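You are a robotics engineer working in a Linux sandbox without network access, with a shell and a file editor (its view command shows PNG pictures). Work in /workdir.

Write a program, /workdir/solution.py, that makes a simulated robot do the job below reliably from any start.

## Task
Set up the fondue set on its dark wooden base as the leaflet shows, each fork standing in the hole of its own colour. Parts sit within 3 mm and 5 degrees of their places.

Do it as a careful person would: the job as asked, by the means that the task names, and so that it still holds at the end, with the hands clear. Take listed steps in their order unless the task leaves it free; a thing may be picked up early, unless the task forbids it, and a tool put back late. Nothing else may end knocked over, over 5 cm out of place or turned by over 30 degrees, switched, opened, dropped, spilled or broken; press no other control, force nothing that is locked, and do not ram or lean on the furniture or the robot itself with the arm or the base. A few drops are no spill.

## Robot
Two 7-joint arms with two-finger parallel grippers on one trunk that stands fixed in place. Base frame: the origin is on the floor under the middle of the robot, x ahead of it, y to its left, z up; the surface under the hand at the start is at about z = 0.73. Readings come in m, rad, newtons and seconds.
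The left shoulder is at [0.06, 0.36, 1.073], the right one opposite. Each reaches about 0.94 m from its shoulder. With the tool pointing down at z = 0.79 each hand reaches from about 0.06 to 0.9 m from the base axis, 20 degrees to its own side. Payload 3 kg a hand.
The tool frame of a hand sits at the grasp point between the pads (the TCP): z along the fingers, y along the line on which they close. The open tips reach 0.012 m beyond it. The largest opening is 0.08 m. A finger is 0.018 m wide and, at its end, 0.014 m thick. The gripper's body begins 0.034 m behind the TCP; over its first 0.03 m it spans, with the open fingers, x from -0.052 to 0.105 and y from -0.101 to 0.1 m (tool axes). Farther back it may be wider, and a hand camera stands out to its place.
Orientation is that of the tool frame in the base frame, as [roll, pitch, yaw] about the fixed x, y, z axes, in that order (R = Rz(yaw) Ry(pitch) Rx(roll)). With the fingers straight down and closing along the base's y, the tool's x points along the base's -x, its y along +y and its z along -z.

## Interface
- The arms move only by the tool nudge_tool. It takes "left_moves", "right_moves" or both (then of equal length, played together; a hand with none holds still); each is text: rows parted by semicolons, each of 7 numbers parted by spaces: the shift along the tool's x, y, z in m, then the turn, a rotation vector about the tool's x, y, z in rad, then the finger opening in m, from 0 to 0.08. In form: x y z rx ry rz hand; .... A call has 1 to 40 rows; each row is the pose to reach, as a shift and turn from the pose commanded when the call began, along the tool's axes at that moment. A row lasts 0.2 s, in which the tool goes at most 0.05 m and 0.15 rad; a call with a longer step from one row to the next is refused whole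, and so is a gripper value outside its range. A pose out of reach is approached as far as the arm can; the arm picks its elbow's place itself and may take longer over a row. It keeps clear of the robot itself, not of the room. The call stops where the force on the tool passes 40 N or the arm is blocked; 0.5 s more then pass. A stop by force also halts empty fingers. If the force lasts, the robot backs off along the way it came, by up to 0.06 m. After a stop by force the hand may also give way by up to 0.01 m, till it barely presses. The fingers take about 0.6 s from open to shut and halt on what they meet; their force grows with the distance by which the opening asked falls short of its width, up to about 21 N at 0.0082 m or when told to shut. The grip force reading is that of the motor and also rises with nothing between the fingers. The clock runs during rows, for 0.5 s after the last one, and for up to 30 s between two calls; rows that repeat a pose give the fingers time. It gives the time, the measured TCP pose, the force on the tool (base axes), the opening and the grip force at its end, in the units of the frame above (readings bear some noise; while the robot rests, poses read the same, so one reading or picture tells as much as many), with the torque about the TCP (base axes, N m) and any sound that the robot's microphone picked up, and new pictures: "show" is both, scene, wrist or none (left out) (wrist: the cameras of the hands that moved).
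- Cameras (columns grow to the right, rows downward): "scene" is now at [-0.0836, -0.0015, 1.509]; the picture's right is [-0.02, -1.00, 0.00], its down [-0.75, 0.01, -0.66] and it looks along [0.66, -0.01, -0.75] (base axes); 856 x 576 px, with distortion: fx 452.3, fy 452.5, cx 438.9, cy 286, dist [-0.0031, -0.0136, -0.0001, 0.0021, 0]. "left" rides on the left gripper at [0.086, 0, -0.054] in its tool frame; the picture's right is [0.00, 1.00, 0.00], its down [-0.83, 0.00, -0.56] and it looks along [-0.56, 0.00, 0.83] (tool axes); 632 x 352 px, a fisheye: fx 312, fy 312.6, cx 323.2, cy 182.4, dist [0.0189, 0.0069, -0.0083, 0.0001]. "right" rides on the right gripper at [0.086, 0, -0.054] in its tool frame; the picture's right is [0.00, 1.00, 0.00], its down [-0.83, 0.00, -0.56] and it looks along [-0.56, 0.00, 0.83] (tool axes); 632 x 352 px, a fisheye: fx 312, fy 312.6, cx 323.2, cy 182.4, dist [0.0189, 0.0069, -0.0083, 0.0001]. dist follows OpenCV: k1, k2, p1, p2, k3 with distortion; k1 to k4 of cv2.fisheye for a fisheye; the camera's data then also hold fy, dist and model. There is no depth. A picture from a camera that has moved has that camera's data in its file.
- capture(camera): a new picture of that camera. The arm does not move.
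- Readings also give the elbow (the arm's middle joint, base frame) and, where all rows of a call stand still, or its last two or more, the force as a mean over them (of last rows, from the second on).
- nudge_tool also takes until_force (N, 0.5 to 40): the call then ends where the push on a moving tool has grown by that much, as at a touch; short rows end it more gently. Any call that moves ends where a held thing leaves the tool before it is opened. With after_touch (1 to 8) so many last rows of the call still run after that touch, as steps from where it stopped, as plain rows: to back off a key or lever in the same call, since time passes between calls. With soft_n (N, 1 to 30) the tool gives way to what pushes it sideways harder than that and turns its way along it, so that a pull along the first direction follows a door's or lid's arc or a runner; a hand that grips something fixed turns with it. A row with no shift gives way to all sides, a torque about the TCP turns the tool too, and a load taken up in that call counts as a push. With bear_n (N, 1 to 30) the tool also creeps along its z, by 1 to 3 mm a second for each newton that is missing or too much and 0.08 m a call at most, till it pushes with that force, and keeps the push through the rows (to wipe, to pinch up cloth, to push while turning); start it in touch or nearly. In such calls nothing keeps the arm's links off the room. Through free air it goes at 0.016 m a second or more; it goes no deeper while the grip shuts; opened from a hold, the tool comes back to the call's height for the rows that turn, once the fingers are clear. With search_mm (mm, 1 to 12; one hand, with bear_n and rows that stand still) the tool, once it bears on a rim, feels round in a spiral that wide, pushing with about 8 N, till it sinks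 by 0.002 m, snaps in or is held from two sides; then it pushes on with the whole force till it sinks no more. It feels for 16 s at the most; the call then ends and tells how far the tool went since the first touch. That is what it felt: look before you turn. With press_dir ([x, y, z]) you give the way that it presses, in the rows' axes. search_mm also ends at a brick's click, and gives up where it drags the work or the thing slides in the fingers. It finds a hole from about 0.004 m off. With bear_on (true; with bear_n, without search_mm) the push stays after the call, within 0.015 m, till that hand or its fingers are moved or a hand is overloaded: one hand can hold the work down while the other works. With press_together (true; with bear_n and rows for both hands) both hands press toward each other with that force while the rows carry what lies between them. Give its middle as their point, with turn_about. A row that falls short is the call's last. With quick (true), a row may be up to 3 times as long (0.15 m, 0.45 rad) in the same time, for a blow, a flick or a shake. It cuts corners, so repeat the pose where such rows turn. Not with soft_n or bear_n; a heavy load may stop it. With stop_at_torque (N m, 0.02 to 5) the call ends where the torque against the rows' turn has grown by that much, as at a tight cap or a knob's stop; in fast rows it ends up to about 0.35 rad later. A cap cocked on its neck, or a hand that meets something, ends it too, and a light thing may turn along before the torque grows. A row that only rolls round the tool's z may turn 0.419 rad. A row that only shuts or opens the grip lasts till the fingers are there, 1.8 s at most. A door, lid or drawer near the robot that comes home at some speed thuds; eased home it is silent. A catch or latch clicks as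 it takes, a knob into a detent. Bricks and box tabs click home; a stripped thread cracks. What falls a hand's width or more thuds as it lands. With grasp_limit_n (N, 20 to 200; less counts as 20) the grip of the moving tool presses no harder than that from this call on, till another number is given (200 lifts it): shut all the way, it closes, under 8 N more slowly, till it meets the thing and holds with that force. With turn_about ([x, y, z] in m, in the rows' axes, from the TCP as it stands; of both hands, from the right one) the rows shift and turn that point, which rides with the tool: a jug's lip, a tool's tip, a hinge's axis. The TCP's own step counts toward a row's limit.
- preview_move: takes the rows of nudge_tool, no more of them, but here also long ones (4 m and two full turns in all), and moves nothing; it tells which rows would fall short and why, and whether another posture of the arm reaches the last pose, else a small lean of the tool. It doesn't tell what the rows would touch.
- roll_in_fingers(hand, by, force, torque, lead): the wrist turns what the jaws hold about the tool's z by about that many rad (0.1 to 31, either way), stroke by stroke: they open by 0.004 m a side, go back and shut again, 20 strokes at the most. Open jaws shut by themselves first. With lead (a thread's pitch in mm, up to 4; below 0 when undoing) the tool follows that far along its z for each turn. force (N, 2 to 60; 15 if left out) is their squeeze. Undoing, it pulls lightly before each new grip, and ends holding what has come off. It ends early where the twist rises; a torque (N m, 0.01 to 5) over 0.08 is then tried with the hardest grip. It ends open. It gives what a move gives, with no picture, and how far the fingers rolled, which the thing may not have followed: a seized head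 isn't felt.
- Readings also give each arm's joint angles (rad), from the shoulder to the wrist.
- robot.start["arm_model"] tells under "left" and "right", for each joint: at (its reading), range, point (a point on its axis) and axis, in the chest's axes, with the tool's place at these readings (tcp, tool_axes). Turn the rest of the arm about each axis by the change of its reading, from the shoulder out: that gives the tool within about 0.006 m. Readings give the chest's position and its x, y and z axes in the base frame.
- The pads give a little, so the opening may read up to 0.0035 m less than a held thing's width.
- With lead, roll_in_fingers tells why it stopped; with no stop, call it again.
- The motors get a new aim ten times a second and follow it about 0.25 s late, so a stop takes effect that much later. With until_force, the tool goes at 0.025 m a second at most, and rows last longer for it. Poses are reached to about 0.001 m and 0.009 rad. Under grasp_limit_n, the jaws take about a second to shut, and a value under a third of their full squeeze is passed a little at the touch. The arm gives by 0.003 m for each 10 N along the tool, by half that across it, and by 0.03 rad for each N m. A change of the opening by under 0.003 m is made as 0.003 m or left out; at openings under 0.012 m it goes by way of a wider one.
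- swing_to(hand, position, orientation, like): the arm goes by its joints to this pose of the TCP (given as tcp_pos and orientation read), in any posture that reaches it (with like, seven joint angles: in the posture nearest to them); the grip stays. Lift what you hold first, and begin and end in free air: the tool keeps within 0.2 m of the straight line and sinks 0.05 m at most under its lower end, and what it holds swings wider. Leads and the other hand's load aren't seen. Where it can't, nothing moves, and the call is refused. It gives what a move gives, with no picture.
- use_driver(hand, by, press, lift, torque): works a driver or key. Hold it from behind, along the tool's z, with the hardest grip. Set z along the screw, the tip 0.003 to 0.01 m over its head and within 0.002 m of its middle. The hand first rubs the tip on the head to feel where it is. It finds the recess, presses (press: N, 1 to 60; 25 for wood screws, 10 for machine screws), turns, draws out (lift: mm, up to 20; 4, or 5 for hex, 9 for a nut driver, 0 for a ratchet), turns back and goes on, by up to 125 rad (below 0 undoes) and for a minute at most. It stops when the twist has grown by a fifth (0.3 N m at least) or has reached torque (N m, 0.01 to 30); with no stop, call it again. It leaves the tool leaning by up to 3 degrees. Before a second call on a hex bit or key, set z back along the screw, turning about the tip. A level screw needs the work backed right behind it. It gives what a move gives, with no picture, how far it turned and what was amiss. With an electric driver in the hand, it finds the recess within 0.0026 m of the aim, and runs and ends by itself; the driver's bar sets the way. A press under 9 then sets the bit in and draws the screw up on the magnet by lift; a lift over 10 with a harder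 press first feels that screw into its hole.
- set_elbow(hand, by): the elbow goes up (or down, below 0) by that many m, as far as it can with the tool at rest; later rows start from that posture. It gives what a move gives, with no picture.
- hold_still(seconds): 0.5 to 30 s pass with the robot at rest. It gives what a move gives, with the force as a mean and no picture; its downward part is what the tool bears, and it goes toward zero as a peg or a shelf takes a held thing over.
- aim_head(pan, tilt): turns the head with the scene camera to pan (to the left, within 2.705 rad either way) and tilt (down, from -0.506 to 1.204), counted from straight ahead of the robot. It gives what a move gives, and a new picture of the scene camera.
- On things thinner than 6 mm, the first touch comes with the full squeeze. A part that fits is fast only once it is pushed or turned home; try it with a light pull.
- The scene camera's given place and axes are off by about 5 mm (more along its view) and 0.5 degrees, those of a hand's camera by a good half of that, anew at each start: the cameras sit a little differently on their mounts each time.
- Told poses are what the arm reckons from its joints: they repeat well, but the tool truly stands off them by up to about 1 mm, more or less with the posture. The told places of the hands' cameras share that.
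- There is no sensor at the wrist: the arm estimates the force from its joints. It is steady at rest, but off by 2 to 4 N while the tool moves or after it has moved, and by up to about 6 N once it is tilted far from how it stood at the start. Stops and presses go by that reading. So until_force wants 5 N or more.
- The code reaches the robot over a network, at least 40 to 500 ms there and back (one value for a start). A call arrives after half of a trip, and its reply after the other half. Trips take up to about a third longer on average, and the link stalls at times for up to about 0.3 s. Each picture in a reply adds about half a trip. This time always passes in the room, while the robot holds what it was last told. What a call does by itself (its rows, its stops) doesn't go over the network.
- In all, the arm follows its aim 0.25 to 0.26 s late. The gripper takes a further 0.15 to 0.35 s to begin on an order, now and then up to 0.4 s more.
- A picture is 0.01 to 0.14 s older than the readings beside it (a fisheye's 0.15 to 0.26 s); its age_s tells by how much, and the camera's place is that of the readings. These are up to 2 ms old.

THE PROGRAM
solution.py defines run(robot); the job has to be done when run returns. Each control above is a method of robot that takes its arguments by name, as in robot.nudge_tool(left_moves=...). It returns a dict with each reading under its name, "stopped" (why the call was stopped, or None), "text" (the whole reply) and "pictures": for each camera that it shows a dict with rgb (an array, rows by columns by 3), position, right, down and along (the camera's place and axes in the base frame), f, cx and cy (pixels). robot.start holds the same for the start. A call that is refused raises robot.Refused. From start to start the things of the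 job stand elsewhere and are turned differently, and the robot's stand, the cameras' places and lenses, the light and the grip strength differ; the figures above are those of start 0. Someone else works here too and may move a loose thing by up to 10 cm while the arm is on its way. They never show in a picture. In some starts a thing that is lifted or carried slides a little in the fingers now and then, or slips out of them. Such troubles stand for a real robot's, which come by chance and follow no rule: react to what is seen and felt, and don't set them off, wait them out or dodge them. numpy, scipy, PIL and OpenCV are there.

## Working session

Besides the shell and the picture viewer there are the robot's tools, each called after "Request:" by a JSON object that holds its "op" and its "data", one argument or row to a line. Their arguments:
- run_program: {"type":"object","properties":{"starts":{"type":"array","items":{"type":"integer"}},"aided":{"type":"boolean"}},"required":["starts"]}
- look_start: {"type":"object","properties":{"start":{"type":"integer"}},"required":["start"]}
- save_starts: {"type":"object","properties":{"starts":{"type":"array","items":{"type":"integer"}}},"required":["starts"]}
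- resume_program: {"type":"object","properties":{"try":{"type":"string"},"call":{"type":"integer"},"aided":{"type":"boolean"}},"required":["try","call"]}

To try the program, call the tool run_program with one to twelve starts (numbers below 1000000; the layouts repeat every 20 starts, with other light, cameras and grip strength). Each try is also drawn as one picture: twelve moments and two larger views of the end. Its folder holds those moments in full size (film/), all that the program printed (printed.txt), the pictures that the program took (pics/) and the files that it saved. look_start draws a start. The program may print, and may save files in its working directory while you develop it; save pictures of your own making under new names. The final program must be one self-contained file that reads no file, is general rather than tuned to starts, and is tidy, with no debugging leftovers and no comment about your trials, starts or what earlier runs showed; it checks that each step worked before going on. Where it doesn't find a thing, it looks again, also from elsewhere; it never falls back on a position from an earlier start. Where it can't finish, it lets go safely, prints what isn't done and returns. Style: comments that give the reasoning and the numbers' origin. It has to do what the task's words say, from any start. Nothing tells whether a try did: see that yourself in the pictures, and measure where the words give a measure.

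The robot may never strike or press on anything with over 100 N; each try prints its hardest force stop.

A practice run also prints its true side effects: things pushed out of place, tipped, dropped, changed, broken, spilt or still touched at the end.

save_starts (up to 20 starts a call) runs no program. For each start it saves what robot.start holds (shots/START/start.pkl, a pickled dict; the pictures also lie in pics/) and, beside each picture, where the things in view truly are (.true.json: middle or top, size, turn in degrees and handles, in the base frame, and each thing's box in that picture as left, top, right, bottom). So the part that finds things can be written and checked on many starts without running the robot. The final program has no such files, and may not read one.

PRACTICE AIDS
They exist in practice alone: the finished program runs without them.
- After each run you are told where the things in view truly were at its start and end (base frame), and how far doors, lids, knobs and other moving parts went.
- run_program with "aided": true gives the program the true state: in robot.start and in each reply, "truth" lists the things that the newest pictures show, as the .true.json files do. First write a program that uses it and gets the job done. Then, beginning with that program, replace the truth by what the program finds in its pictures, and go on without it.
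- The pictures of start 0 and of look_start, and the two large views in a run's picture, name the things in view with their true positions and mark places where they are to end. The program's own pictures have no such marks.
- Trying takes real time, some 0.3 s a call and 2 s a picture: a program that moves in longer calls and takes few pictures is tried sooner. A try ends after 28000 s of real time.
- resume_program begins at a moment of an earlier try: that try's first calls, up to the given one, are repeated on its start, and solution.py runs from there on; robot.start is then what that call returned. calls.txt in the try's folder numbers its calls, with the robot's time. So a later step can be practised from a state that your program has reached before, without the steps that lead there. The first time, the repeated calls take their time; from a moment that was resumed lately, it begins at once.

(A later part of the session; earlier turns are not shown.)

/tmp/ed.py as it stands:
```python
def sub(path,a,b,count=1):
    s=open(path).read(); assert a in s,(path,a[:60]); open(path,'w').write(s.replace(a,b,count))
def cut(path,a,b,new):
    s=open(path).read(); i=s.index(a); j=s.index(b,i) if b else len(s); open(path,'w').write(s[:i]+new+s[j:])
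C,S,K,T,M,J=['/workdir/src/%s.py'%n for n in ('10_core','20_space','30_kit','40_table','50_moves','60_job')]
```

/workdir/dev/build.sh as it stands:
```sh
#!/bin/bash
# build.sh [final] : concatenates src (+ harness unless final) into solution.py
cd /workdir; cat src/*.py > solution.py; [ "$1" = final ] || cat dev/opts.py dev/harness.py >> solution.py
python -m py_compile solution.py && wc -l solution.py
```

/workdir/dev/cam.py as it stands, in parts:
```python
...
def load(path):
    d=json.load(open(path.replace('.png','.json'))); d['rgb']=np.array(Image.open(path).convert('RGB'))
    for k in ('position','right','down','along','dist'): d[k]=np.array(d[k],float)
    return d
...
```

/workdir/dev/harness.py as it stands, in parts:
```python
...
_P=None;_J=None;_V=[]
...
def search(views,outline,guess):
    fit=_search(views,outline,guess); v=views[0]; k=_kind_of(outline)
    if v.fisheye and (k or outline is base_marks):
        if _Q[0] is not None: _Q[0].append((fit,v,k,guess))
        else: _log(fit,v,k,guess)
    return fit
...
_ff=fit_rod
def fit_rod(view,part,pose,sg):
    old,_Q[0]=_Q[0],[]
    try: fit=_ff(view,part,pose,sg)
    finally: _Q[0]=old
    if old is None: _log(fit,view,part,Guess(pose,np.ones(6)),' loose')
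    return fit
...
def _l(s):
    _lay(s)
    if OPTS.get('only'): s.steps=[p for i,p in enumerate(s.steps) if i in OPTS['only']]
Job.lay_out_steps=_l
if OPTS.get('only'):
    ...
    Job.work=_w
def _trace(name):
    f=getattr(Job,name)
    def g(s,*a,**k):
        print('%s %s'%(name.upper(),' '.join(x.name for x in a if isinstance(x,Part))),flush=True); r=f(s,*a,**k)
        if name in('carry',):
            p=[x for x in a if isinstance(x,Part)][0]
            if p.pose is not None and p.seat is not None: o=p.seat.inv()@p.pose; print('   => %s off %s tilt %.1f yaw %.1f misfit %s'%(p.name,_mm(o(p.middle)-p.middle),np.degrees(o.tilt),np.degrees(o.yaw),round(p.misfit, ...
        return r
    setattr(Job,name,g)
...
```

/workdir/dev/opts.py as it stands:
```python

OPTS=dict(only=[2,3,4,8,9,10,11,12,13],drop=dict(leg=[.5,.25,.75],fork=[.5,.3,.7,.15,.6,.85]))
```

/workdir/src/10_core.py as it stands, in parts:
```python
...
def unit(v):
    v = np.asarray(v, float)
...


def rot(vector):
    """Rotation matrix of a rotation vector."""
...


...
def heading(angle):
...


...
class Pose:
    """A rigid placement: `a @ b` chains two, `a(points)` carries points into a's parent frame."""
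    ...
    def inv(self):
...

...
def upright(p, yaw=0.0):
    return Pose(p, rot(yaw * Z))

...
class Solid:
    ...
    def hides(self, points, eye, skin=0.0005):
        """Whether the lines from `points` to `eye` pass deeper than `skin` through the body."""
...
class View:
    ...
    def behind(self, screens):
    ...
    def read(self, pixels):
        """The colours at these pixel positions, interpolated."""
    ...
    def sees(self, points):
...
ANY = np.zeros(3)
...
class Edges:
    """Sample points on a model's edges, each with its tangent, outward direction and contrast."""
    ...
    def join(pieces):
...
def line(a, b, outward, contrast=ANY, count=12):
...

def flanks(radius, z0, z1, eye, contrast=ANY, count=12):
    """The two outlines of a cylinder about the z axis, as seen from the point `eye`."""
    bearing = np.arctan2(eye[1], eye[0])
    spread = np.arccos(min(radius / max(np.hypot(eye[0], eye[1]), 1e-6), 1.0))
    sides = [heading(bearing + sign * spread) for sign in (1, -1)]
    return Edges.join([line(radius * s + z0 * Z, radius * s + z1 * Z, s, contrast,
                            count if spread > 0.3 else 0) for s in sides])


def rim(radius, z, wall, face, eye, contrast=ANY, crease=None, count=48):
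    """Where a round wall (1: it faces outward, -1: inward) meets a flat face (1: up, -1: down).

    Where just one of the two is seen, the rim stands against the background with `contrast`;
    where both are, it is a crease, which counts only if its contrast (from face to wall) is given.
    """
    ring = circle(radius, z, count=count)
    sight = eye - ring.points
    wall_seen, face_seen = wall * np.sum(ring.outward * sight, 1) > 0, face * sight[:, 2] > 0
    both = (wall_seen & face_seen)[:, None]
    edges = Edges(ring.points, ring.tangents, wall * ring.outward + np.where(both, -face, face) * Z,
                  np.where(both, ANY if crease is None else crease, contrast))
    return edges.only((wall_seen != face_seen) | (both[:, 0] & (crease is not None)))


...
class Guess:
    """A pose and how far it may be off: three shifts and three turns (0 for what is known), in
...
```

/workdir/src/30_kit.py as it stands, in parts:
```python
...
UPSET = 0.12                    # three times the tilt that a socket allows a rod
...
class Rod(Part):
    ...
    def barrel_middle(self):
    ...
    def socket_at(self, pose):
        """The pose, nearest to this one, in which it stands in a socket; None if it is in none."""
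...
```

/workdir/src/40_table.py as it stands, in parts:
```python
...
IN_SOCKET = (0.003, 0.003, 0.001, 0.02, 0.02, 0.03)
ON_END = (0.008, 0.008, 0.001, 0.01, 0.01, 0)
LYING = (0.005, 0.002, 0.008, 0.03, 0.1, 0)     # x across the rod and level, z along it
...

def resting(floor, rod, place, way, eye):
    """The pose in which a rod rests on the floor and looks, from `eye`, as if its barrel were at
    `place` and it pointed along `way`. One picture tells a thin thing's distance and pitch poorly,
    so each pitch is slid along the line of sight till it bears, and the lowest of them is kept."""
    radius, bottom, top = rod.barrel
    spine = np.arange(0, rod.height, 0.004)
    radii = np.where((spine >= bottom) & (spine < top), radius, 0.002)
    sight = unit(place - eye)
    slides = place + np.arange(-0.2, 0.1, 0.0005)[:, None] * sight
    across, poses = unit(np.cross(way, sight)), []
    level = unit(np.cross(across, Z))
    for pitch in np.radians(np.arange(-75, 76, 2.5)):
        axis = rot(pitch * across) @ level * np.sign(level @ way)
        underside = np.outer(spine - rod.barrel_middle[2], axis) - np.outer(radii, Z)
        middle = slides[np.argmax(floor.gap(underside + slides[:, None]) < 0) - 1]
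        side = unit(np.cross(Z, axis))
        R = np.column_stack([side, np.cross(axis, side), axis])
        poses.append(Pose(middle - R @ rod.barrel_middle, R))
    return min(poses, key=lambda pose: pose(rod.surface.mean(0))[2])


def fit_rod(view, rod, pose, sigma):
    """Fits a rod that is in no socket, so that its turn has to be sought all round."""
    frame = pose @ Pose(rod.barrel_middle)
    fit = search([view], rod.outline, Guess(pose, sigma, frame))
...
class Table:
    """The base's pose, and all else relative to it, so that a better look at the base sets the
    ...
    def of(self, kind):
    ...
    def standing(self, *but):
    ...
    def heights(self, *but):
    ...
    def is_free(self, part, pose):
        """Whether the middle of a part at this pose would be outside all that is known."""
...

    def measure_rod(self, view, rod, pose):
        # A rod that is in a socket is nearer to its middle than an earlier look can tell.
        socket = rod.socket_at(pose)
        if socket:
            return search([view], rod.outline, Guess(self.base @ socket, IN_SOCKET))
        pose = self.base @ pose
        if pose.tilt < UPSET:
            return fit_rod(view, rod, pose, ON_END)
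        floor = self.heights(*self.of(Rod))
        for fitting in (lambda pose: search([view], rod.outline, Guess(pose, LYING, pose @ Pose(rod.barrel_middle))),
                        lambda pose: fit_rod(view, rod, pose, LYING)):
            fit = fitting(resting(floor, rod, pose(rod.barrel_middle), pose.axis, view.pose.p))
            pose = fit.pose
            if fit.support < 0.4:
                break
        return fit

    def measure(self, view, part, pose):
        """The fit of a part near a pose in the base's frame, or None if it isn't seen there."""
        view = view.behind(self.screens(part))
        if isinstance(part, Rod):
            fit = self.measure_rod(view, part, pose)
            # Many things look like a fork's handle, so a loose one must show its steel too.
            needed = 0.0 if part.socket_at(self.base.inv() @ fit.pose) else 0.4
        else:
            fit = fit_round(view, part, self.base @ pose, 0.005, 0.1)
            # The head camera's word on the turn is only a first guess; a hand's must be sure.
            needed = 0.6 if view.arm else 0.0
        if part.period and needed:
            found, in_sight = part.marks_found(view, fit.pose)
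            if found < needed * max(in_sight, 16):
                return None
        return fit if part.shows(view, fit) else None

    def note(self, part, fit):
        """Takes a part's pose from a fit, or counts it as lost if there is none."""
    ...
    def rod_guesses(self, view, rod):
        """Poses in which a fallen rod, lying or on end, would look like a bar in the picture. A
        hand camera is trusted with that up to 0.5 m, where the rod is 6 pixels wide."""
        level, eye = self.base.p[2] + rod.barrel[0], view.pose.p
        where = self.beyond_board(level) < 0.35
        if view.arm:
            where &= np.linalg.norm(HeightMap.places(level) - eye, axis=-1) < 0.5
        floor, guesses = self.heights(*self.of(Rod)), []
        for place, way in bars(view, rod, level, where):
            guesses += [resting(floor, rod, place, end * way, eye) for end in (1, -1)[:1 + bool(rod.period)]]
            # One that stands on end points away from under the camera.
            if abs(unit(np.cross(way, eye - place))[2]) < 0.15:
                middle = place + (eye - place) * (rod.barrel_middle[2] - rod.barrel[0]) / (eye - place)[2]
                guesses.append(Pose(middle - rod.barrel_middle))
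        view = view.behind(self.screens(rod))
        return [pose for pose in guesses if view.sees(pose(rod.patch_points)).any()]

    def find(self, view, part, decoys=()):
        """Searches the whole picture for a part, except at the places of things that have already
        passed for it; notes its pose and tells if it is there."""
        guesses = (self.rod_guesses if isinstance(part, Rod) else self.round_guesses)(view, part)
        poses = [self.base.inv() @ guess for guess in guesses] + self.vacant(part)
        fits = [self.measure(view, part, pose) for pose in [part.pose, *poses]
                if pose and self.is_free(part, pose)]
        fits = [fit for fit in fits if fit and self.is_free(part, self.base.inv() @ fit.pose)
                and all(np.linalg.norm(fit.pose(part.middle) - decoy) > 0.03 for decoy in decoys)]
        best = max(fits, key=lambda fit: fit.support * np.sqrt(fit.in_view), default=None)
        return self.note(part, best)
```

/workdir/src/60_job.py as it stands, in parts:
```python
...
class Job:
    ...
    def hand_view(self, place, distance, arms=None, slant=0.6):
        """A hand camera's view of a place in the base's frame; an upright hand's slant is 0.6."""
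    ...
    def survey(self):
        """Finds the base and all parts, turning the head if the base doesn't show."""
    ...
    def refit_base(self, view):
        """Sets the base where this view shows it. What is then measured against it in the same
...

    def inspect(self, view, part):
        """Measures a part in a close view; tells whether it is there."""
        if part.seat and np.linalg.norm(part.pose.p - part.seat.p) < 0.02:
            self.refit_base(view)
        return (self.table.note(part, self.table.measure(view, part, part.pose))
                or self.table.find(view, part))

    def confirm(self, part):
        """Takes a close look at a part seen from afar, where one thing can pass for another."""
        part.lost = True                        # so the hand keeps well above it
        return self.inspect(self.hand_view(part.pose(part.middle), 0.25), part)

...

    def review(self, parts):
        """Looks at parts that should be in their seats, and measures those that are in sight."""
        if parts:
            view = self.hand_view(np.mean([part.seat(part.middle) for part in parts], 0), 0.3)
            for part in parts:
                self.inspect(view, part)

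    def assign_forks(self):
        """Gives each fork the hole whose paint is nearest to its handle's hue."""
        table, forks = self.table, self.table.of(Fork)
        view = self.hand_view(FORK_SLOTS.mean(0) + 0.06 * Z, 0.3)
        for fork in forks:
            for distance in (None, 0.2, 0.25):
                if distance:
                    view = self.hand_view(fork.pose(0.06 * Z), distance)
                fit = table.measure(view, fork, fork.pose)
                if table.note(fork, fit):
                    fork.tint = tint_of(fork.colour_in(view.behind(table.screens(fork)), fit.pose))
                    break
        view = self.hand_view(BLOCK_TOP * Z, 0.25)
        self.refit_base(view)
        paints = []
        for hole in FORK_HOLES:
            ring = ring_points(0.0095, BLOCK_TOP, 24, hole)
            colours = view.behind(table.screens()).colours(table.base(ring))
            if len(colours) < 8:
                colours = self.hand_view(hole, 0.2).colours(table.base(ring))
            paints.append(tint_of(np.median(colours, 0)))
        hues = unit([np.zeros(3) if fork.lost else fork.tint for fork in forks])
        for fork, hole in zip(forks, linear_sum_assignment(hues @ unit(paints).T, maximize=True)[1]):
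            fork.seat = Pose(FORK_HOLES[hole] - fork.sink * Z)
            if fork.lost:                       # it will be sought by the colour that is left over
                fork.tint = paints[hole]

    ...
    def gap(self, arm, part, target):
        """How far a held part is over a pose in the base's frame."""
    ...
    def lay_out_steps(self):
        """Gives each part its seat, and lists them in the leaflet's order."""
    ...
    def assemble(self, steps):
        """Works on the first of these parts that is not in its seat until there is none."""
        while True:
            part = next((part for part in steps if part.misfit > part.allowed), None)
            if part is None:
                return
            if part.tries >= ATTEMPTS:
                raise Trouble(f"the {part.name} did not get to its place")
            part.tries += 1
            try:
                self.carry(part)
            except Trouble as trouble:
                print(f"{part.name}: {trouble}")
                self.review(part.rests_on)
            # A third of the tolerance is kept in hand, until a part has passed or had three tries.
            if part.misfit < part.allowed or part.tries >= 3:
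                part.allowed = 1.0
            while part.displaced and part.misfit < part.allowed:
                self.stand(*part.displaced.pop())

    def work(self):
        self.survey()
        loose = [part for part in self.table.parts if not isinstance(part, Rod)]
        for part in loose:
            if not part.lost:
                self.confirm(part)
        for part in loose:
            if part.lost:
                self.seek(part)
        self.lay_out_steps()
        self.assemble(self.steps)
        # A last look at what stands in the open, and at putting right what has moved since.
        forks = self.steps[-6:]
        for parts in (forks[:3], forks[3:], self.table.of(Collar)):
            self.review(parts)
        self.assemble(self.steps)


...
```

View /tmp/a.png

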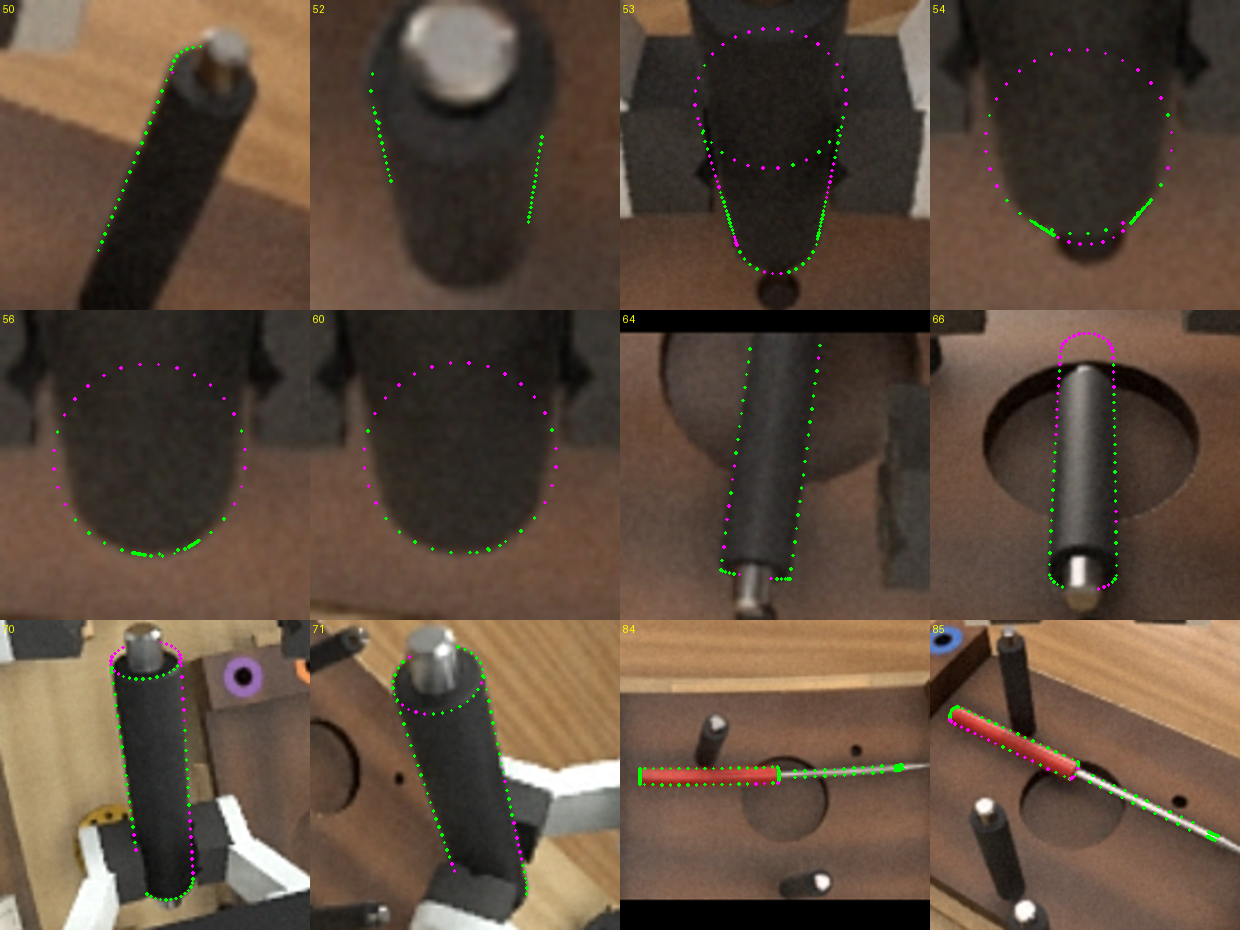

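```bash
cd /workdir && tail -1 runs/015_start0/log.txt; cat > /tmp/e8.py <<'EOF'
exec(open('/tmp/ed.py').read())
cut(C,'def flanks(','def rim(','''def flanks(radius, z0, z1, eye, contrast=ANY, count=12):
    """The two outlines of a cylinder about the z axis, as seen from the point `eye`. Seen end on
    they get fewer points, about one for each pixel, lest one spot of the picture count many times."""
    bearing = np.arctan2(eye[1], eye[0])
    spread = np.arccos(min(radius / max(np.hypot(eye[0], eye[1]), 1e-6), 1.0))
    pieces = []
    for side in (heading(bearing + spread), heading(bearing - spread)):
        a, b = radius * side + z0 * Z, radius * side + z1 * Z
        pixels = int(300 * np.linalg.norm(unit(a - eye) - unit(b - eye))) + 1
        pieces.append(line(a, b, side, contrast, min(count, pixels) * (spread > 0.3)))
    return Edges.join(pieces)


''')
cut(T,'def resting(','def fit_rod','''def resting(floor, rod, place, way, eye):
    """The pose in which a rod rests on the floor and looks, from `eye`, as if its barrel were at
    `place` and it pointed along `way`; straight up stands for a rod on end. One picture tells a
    thin thing's distance and pitch poorly, so each pitch is slid along the line of sight as far as
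    it can go, and the lowest of them is kept."""
    radius, bottom, top = rod.barrel
    spine = np.arange(0, rod.height, 0.004)
    radii = np.where((spine >= bottom) & (spine < top), radius, 0.002)
    sight = unit(place - eye)
    slides = place + np.arange(-0.25, 0.1, 0.0005)[:, None, None] * sight
    slides = slides[np.logical_and.accumulate(floor.gap(slides) > 0)]
    across = unit(np.cross(way, sight))
    level = unit(np.cross(across, Z) * (np.cross(across, Z) @ way))
    axes = [Z] if way is Z else [rot(np.radians(pitch) * across) @ level for pitch in np.arange(-75, 76, 2.5)]
    poses = []
    for axis in axes:
        underside = np.outer(spine - rod.barrel_middle[2], axis) - np.outer(radii, Z) * np.hypot(*axis[:2])
        R = upright((0, 0, 0), np.arctan2(axis[1], axis[0]) + np.pi / 2).R @ rot(np.arccos(axis[2]) * X)
        poses += [Pose(middle[0] - R @ rod.barrel_middle, R)
                  for middle in slides[floor.gap(underside + slides) > 0][-1:]]
    return min(poses, key=lambda pose: pose(rod.surface.mean(0))[2], default=Pose(place))


''')
cut(T,'    def measure_rod','    def measure(','''    def measure_rod(self, view, rod, pose):
        # A rod that is in a socket is nearer to its middle than an earlier look can tell.
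        socket = rod.socket_at(pose)
        if socket:
            return search([view], rod.outline, Guess(self.base @ socket, IN_SOCKET))
        floor, on_end = self.heights(*self.of(Rod)), pose.tilt < UPSET
        sigma = ON_END if on_end else LYING

        def rested(pose):
            return resting(floor, rod, pose(rod.barrel_middle), Z if on_end else pose.axis, view.pose.p)

        pose = rested(self.base @ pose)
        fit = search([view], rod.outline, Guess(pose, sigma, pose @ Pose(rod.barrel_middle)))
        return fit_rod(view, rod, rested(fit.pose), sigma) if fit.support > 0.4 else fit

''')
sub(T,'''                middle = place + (eye - place) * (rod.barrel_middle[2] - rod.barrel[0]) / (eye - place)[2]
                guesses.append(Pose(middle - rod.barrel_middle))
''','''                guesses.append(resting(floor, rod, place, Z, eye))
''')
cut(T,'        fits = [self.measure(view, part, pose) for pose in [part.pose','        best = max','''        fits = [self.measure(view, part, pose) for pose in [part.pose, *poses]
                if pose and self.is_free(part, pose)]
        twins = view.behind([(self.base @ twin.pose, twin) for twin in self.standing(part)
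                             if type(twin) is type(part) and not twin.lost])

        def is_new(fit):
            # What lies in line with another part of its kind is that part, seen at a wrong depth.
            core = fit.pose(part.patch_points.mean(0))
            return (self.is_free(part, self.base.inv() @ fit.pose)
                    and twins.sees(core + 0.1 * unit([core - view.pose.p]))[0] == view.sees(core[None])[0]
                    and all(np.linalg.norm(fit.pose(part.middle) - decoy) > 0.03 for decoy in decoys))

        fits = [fit for fit in fits if fit and is_new(fit)]
''')
sub(T,'''        twins = view.behind([(self.base @ twin.pose, twin) for twin in self.standing(part)
                             if type(twin) is type(part) and not twin.lost])
''','''        twins = [(twin, (self.base @ twin.pose).inv()) for twin in self.standing(part)
                 if type(twin) is type(part) and not twin.lost]
''')
sub(T,'''            core = fit.pose(part.patch_points.mean(0))
            return (self.is_free(part, self.base.inv() @ fit.pose)
                    and twins.sees(core + 0.1 * unit([core - view.pose.p]))[0] == view.sees(core[None])[0]
''','''            beyond = 2 * fit.pose(part.patch_points.mean(0)) - view.pose.p
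            return (self.is_free(part, self.base.inv() @ fit.pose)
                    and not any(twin.hides(local([beyond]), local(view.pose.p)) for twin, local in twins)
''')
sub(J,'''                self.review(part.rests_on)
''','''                # The mishap may have moved what the part rests on, or one of its kind beside it.
                self.review(part.rests_on or [twin for twin in self.table.of(type(part))
                                              if twin is not part and twin.misfit < twin.allowed])
''')
cut(J,'    def review(','    def assign_forks','''    def review(self, parts):
        """Measures again parts that were in their seats, in as few views as will show them."""
        while parts:
            view = self.hand_view(parts[0].pose(parts[0].middle), 0.3)
            parts = [part for part in parts if not self.inspect(view, part, anywhere=False)
                     and part is not parts[0]]

''')
cut(J,'    def inspect(','    def confirm','''    def inspect(self, view, part, anywhere=True):
        """Measures a part in a close view, where it should be or else anywhere; tells whether
        it is there."""
        table = self.table
        if part.seat and np.linalg.norm(part.pose.p - part.seat.p) < 0.02:
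            self.refit_base(view)
        return table.note(part, table.measure(view, part, part.pose)) or anywhere and table.find(view, part)

''')
sub(J,'''        forks = self.steps[-6:]
        for parts in (forks[:3], forks[3:], self.table.of(Collar)):
            self.review(parts)
''','''        self.review(self.table.of((Collar, Fork)))
''')
H='/workdir/dev/harness.py'
cut(H,"if OPTS.get('only'):\n    def _w","def _trace",'''def _pz(p): return None if p is None else (p.p,p.R)
def _zp(p): return None if p is None else Pose(*p)
_carry=Job.carry
def _ca(s,part):
    T=s.table; ix=T.parts.index
    pickle.dump(dict(base=_pz(T.base),leaflet=_pz(T.leaflet),clutter=T.clutter,head=_pz(s.head_error),arms=[(_pz(a.mount_error),a.opening) for a in s.arms],steps=[ix(p) for p in s.steps],
        parts=[dict(kind=type(p).__name__,pose=_pz(p.pose),seat=_pz(p.seat),tint=getattr(p,'tint',None),allowed=p.allowed,lost=p.lost,fallen=p.fallen,rests=[ix(q) for q in p.rests_on]) for p in T.parts]),open('state_%03d.pkl'%_P.n,'wb'))
    _carry(s,part)
Job.carry=_ca
def _restore(s,path):
    d=pickle.load(open(path,'rb')); T=s.table=Table(_zp(d['base']),Pose()); T.leaflet=_zp(d['leaflet']); T.clutter=d['clutter']; s.head_error=_zp(d['head'])
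    for a,(m,o) in zip(s.arms,d['arms']): a.mount_error=_zp(m); a.opening=o
    T.parts=[globals()[q['kind']](_zp(q['pose'])) for q in d['parts']]
    for p,q in zip(T.parts,d['parts']): p.seat=_zp(q['seat']); p.tint=q['tint']; p.allowed=q['allowed']; p.lost=q['lost']; p.fallen=q['fallen']; p.rests_on=[T.parts[i] for i in q['rests']]
    s.steps=[T.parts[i] for i in d['steps']]
if OPTS.get('state'):
    def _w(s):
        _restore(s,OPTS['state']); s.assemble(s.steps[:OPTS.get('upto',14)])
    Job.work=_w
elif OPTS.get('only'):
    def _w(s):
        s.survey(); s.lay_out_steps(); s.assemble(s.steps)
    Job.work=_w
''')
EOF
python /tmp/e8.py && printf '\nOPTS={}\n' > dev/opts.py && dev/build.sh && python /tmp/t7.py
```

```text
END calls 146 real 919 s cpu 284 s
2245 solution.py
014_start1 121 right inview True found True 18s [ 4.4 -0.4 -0.4] tilt 0.4 0
014_start1 122 right inview True found True 18s [ 2.8  2.8 -0.6] tilt 0.3 0
014_start1 124 scene inview True found True 22s [ 7.6 39.5 13.9] tilt 0.1 0
014_start1 125 left inview True found True 17s [-0.5 -0.7 -0.7] tilt 0.2 0
014_start1 126 left inview True found True 13s [-2.4  2.2 -0.6] tilt 75.1 75
014_start1 127 left inview True found True 15s [-2.3  0.6 -3.2] tilt 76.1 75
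014_start1 128 left inview True found True 14s [-2.   3.4 -0.4] tilt 73.2 75
014_start1 129 left inview False found False 13s
014_start1 130 left inview False found True 11s [442.9 470.2 -26.2] tilt 91.0 75
014_start4 234 right inview False found False 20s
014_start4 235 right inview False found False 10s
014_start4 237 scene inview True found True 10s [-5.3  2.6 -1. ] tilt 89.9 90
014_start4 238 right inview True found True 11s [-4.8 -1.2 -3.4] tilt 91.5 90
014_start4 239 right inview False found False 7s
014_start4 240 right inview False found False 11s
014_start4 241 right inview False found False 9s
```

```bash
cd /workdir; ls; ls src dev runs; wc -l src/*; cat dev/build.sh; cat dev/opts.py
```

```text
__pycache__
dev
pics
runs
shots
solution.py
src
src_ctx5
src_ctx6
start0
tools_truth.py
dev:
aided1.py
build.sh
cam.py
geo_base.py
geo_fingers.py
geo_parts.py
geo_view.py
harness.py
lib.py
lib0.py
logmont.py
mont.py
opts.py
potdata.py
shapefit.py
show.sh
t_dead.py
t_find.py
t_fork.py
t_fork2.py
t_hand.py
t_outl.py
t_parts.py
t_plan.py
t_pot.py
t_wrist.py
v.py

runs:
002_start1
003_start4
004_start24
005_start24
006_start0
007_start0
009_start0
010_start0
010_start8
011_start1
011_start2
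011_start3
011_start8
012_start4
013_start3
014_start1
014_start19
014_start4
014_start8
015_start0

src:
10_core.py
20_space.py
30_kit.py
40_table.py
50_moves.py
60_job.py
   457 src/10_core.py
   278 src/20_space.py
   385 src/30_kit.py
   302 src/40_table.py
   182 src/50_moves.py
   483 src/60_job.py
  2087 total
#!/bin/bash
# build.sh [final] : concatenates src (+ harness unless final) into solution.py
cd /workdir; cat src/*.py > solution.py; [ "$1" = final ] || cat dev/opts.py dev/harness.py >> solution.py
python -m py_compile solution.py && wc -l solution.py

OPTS={}
```

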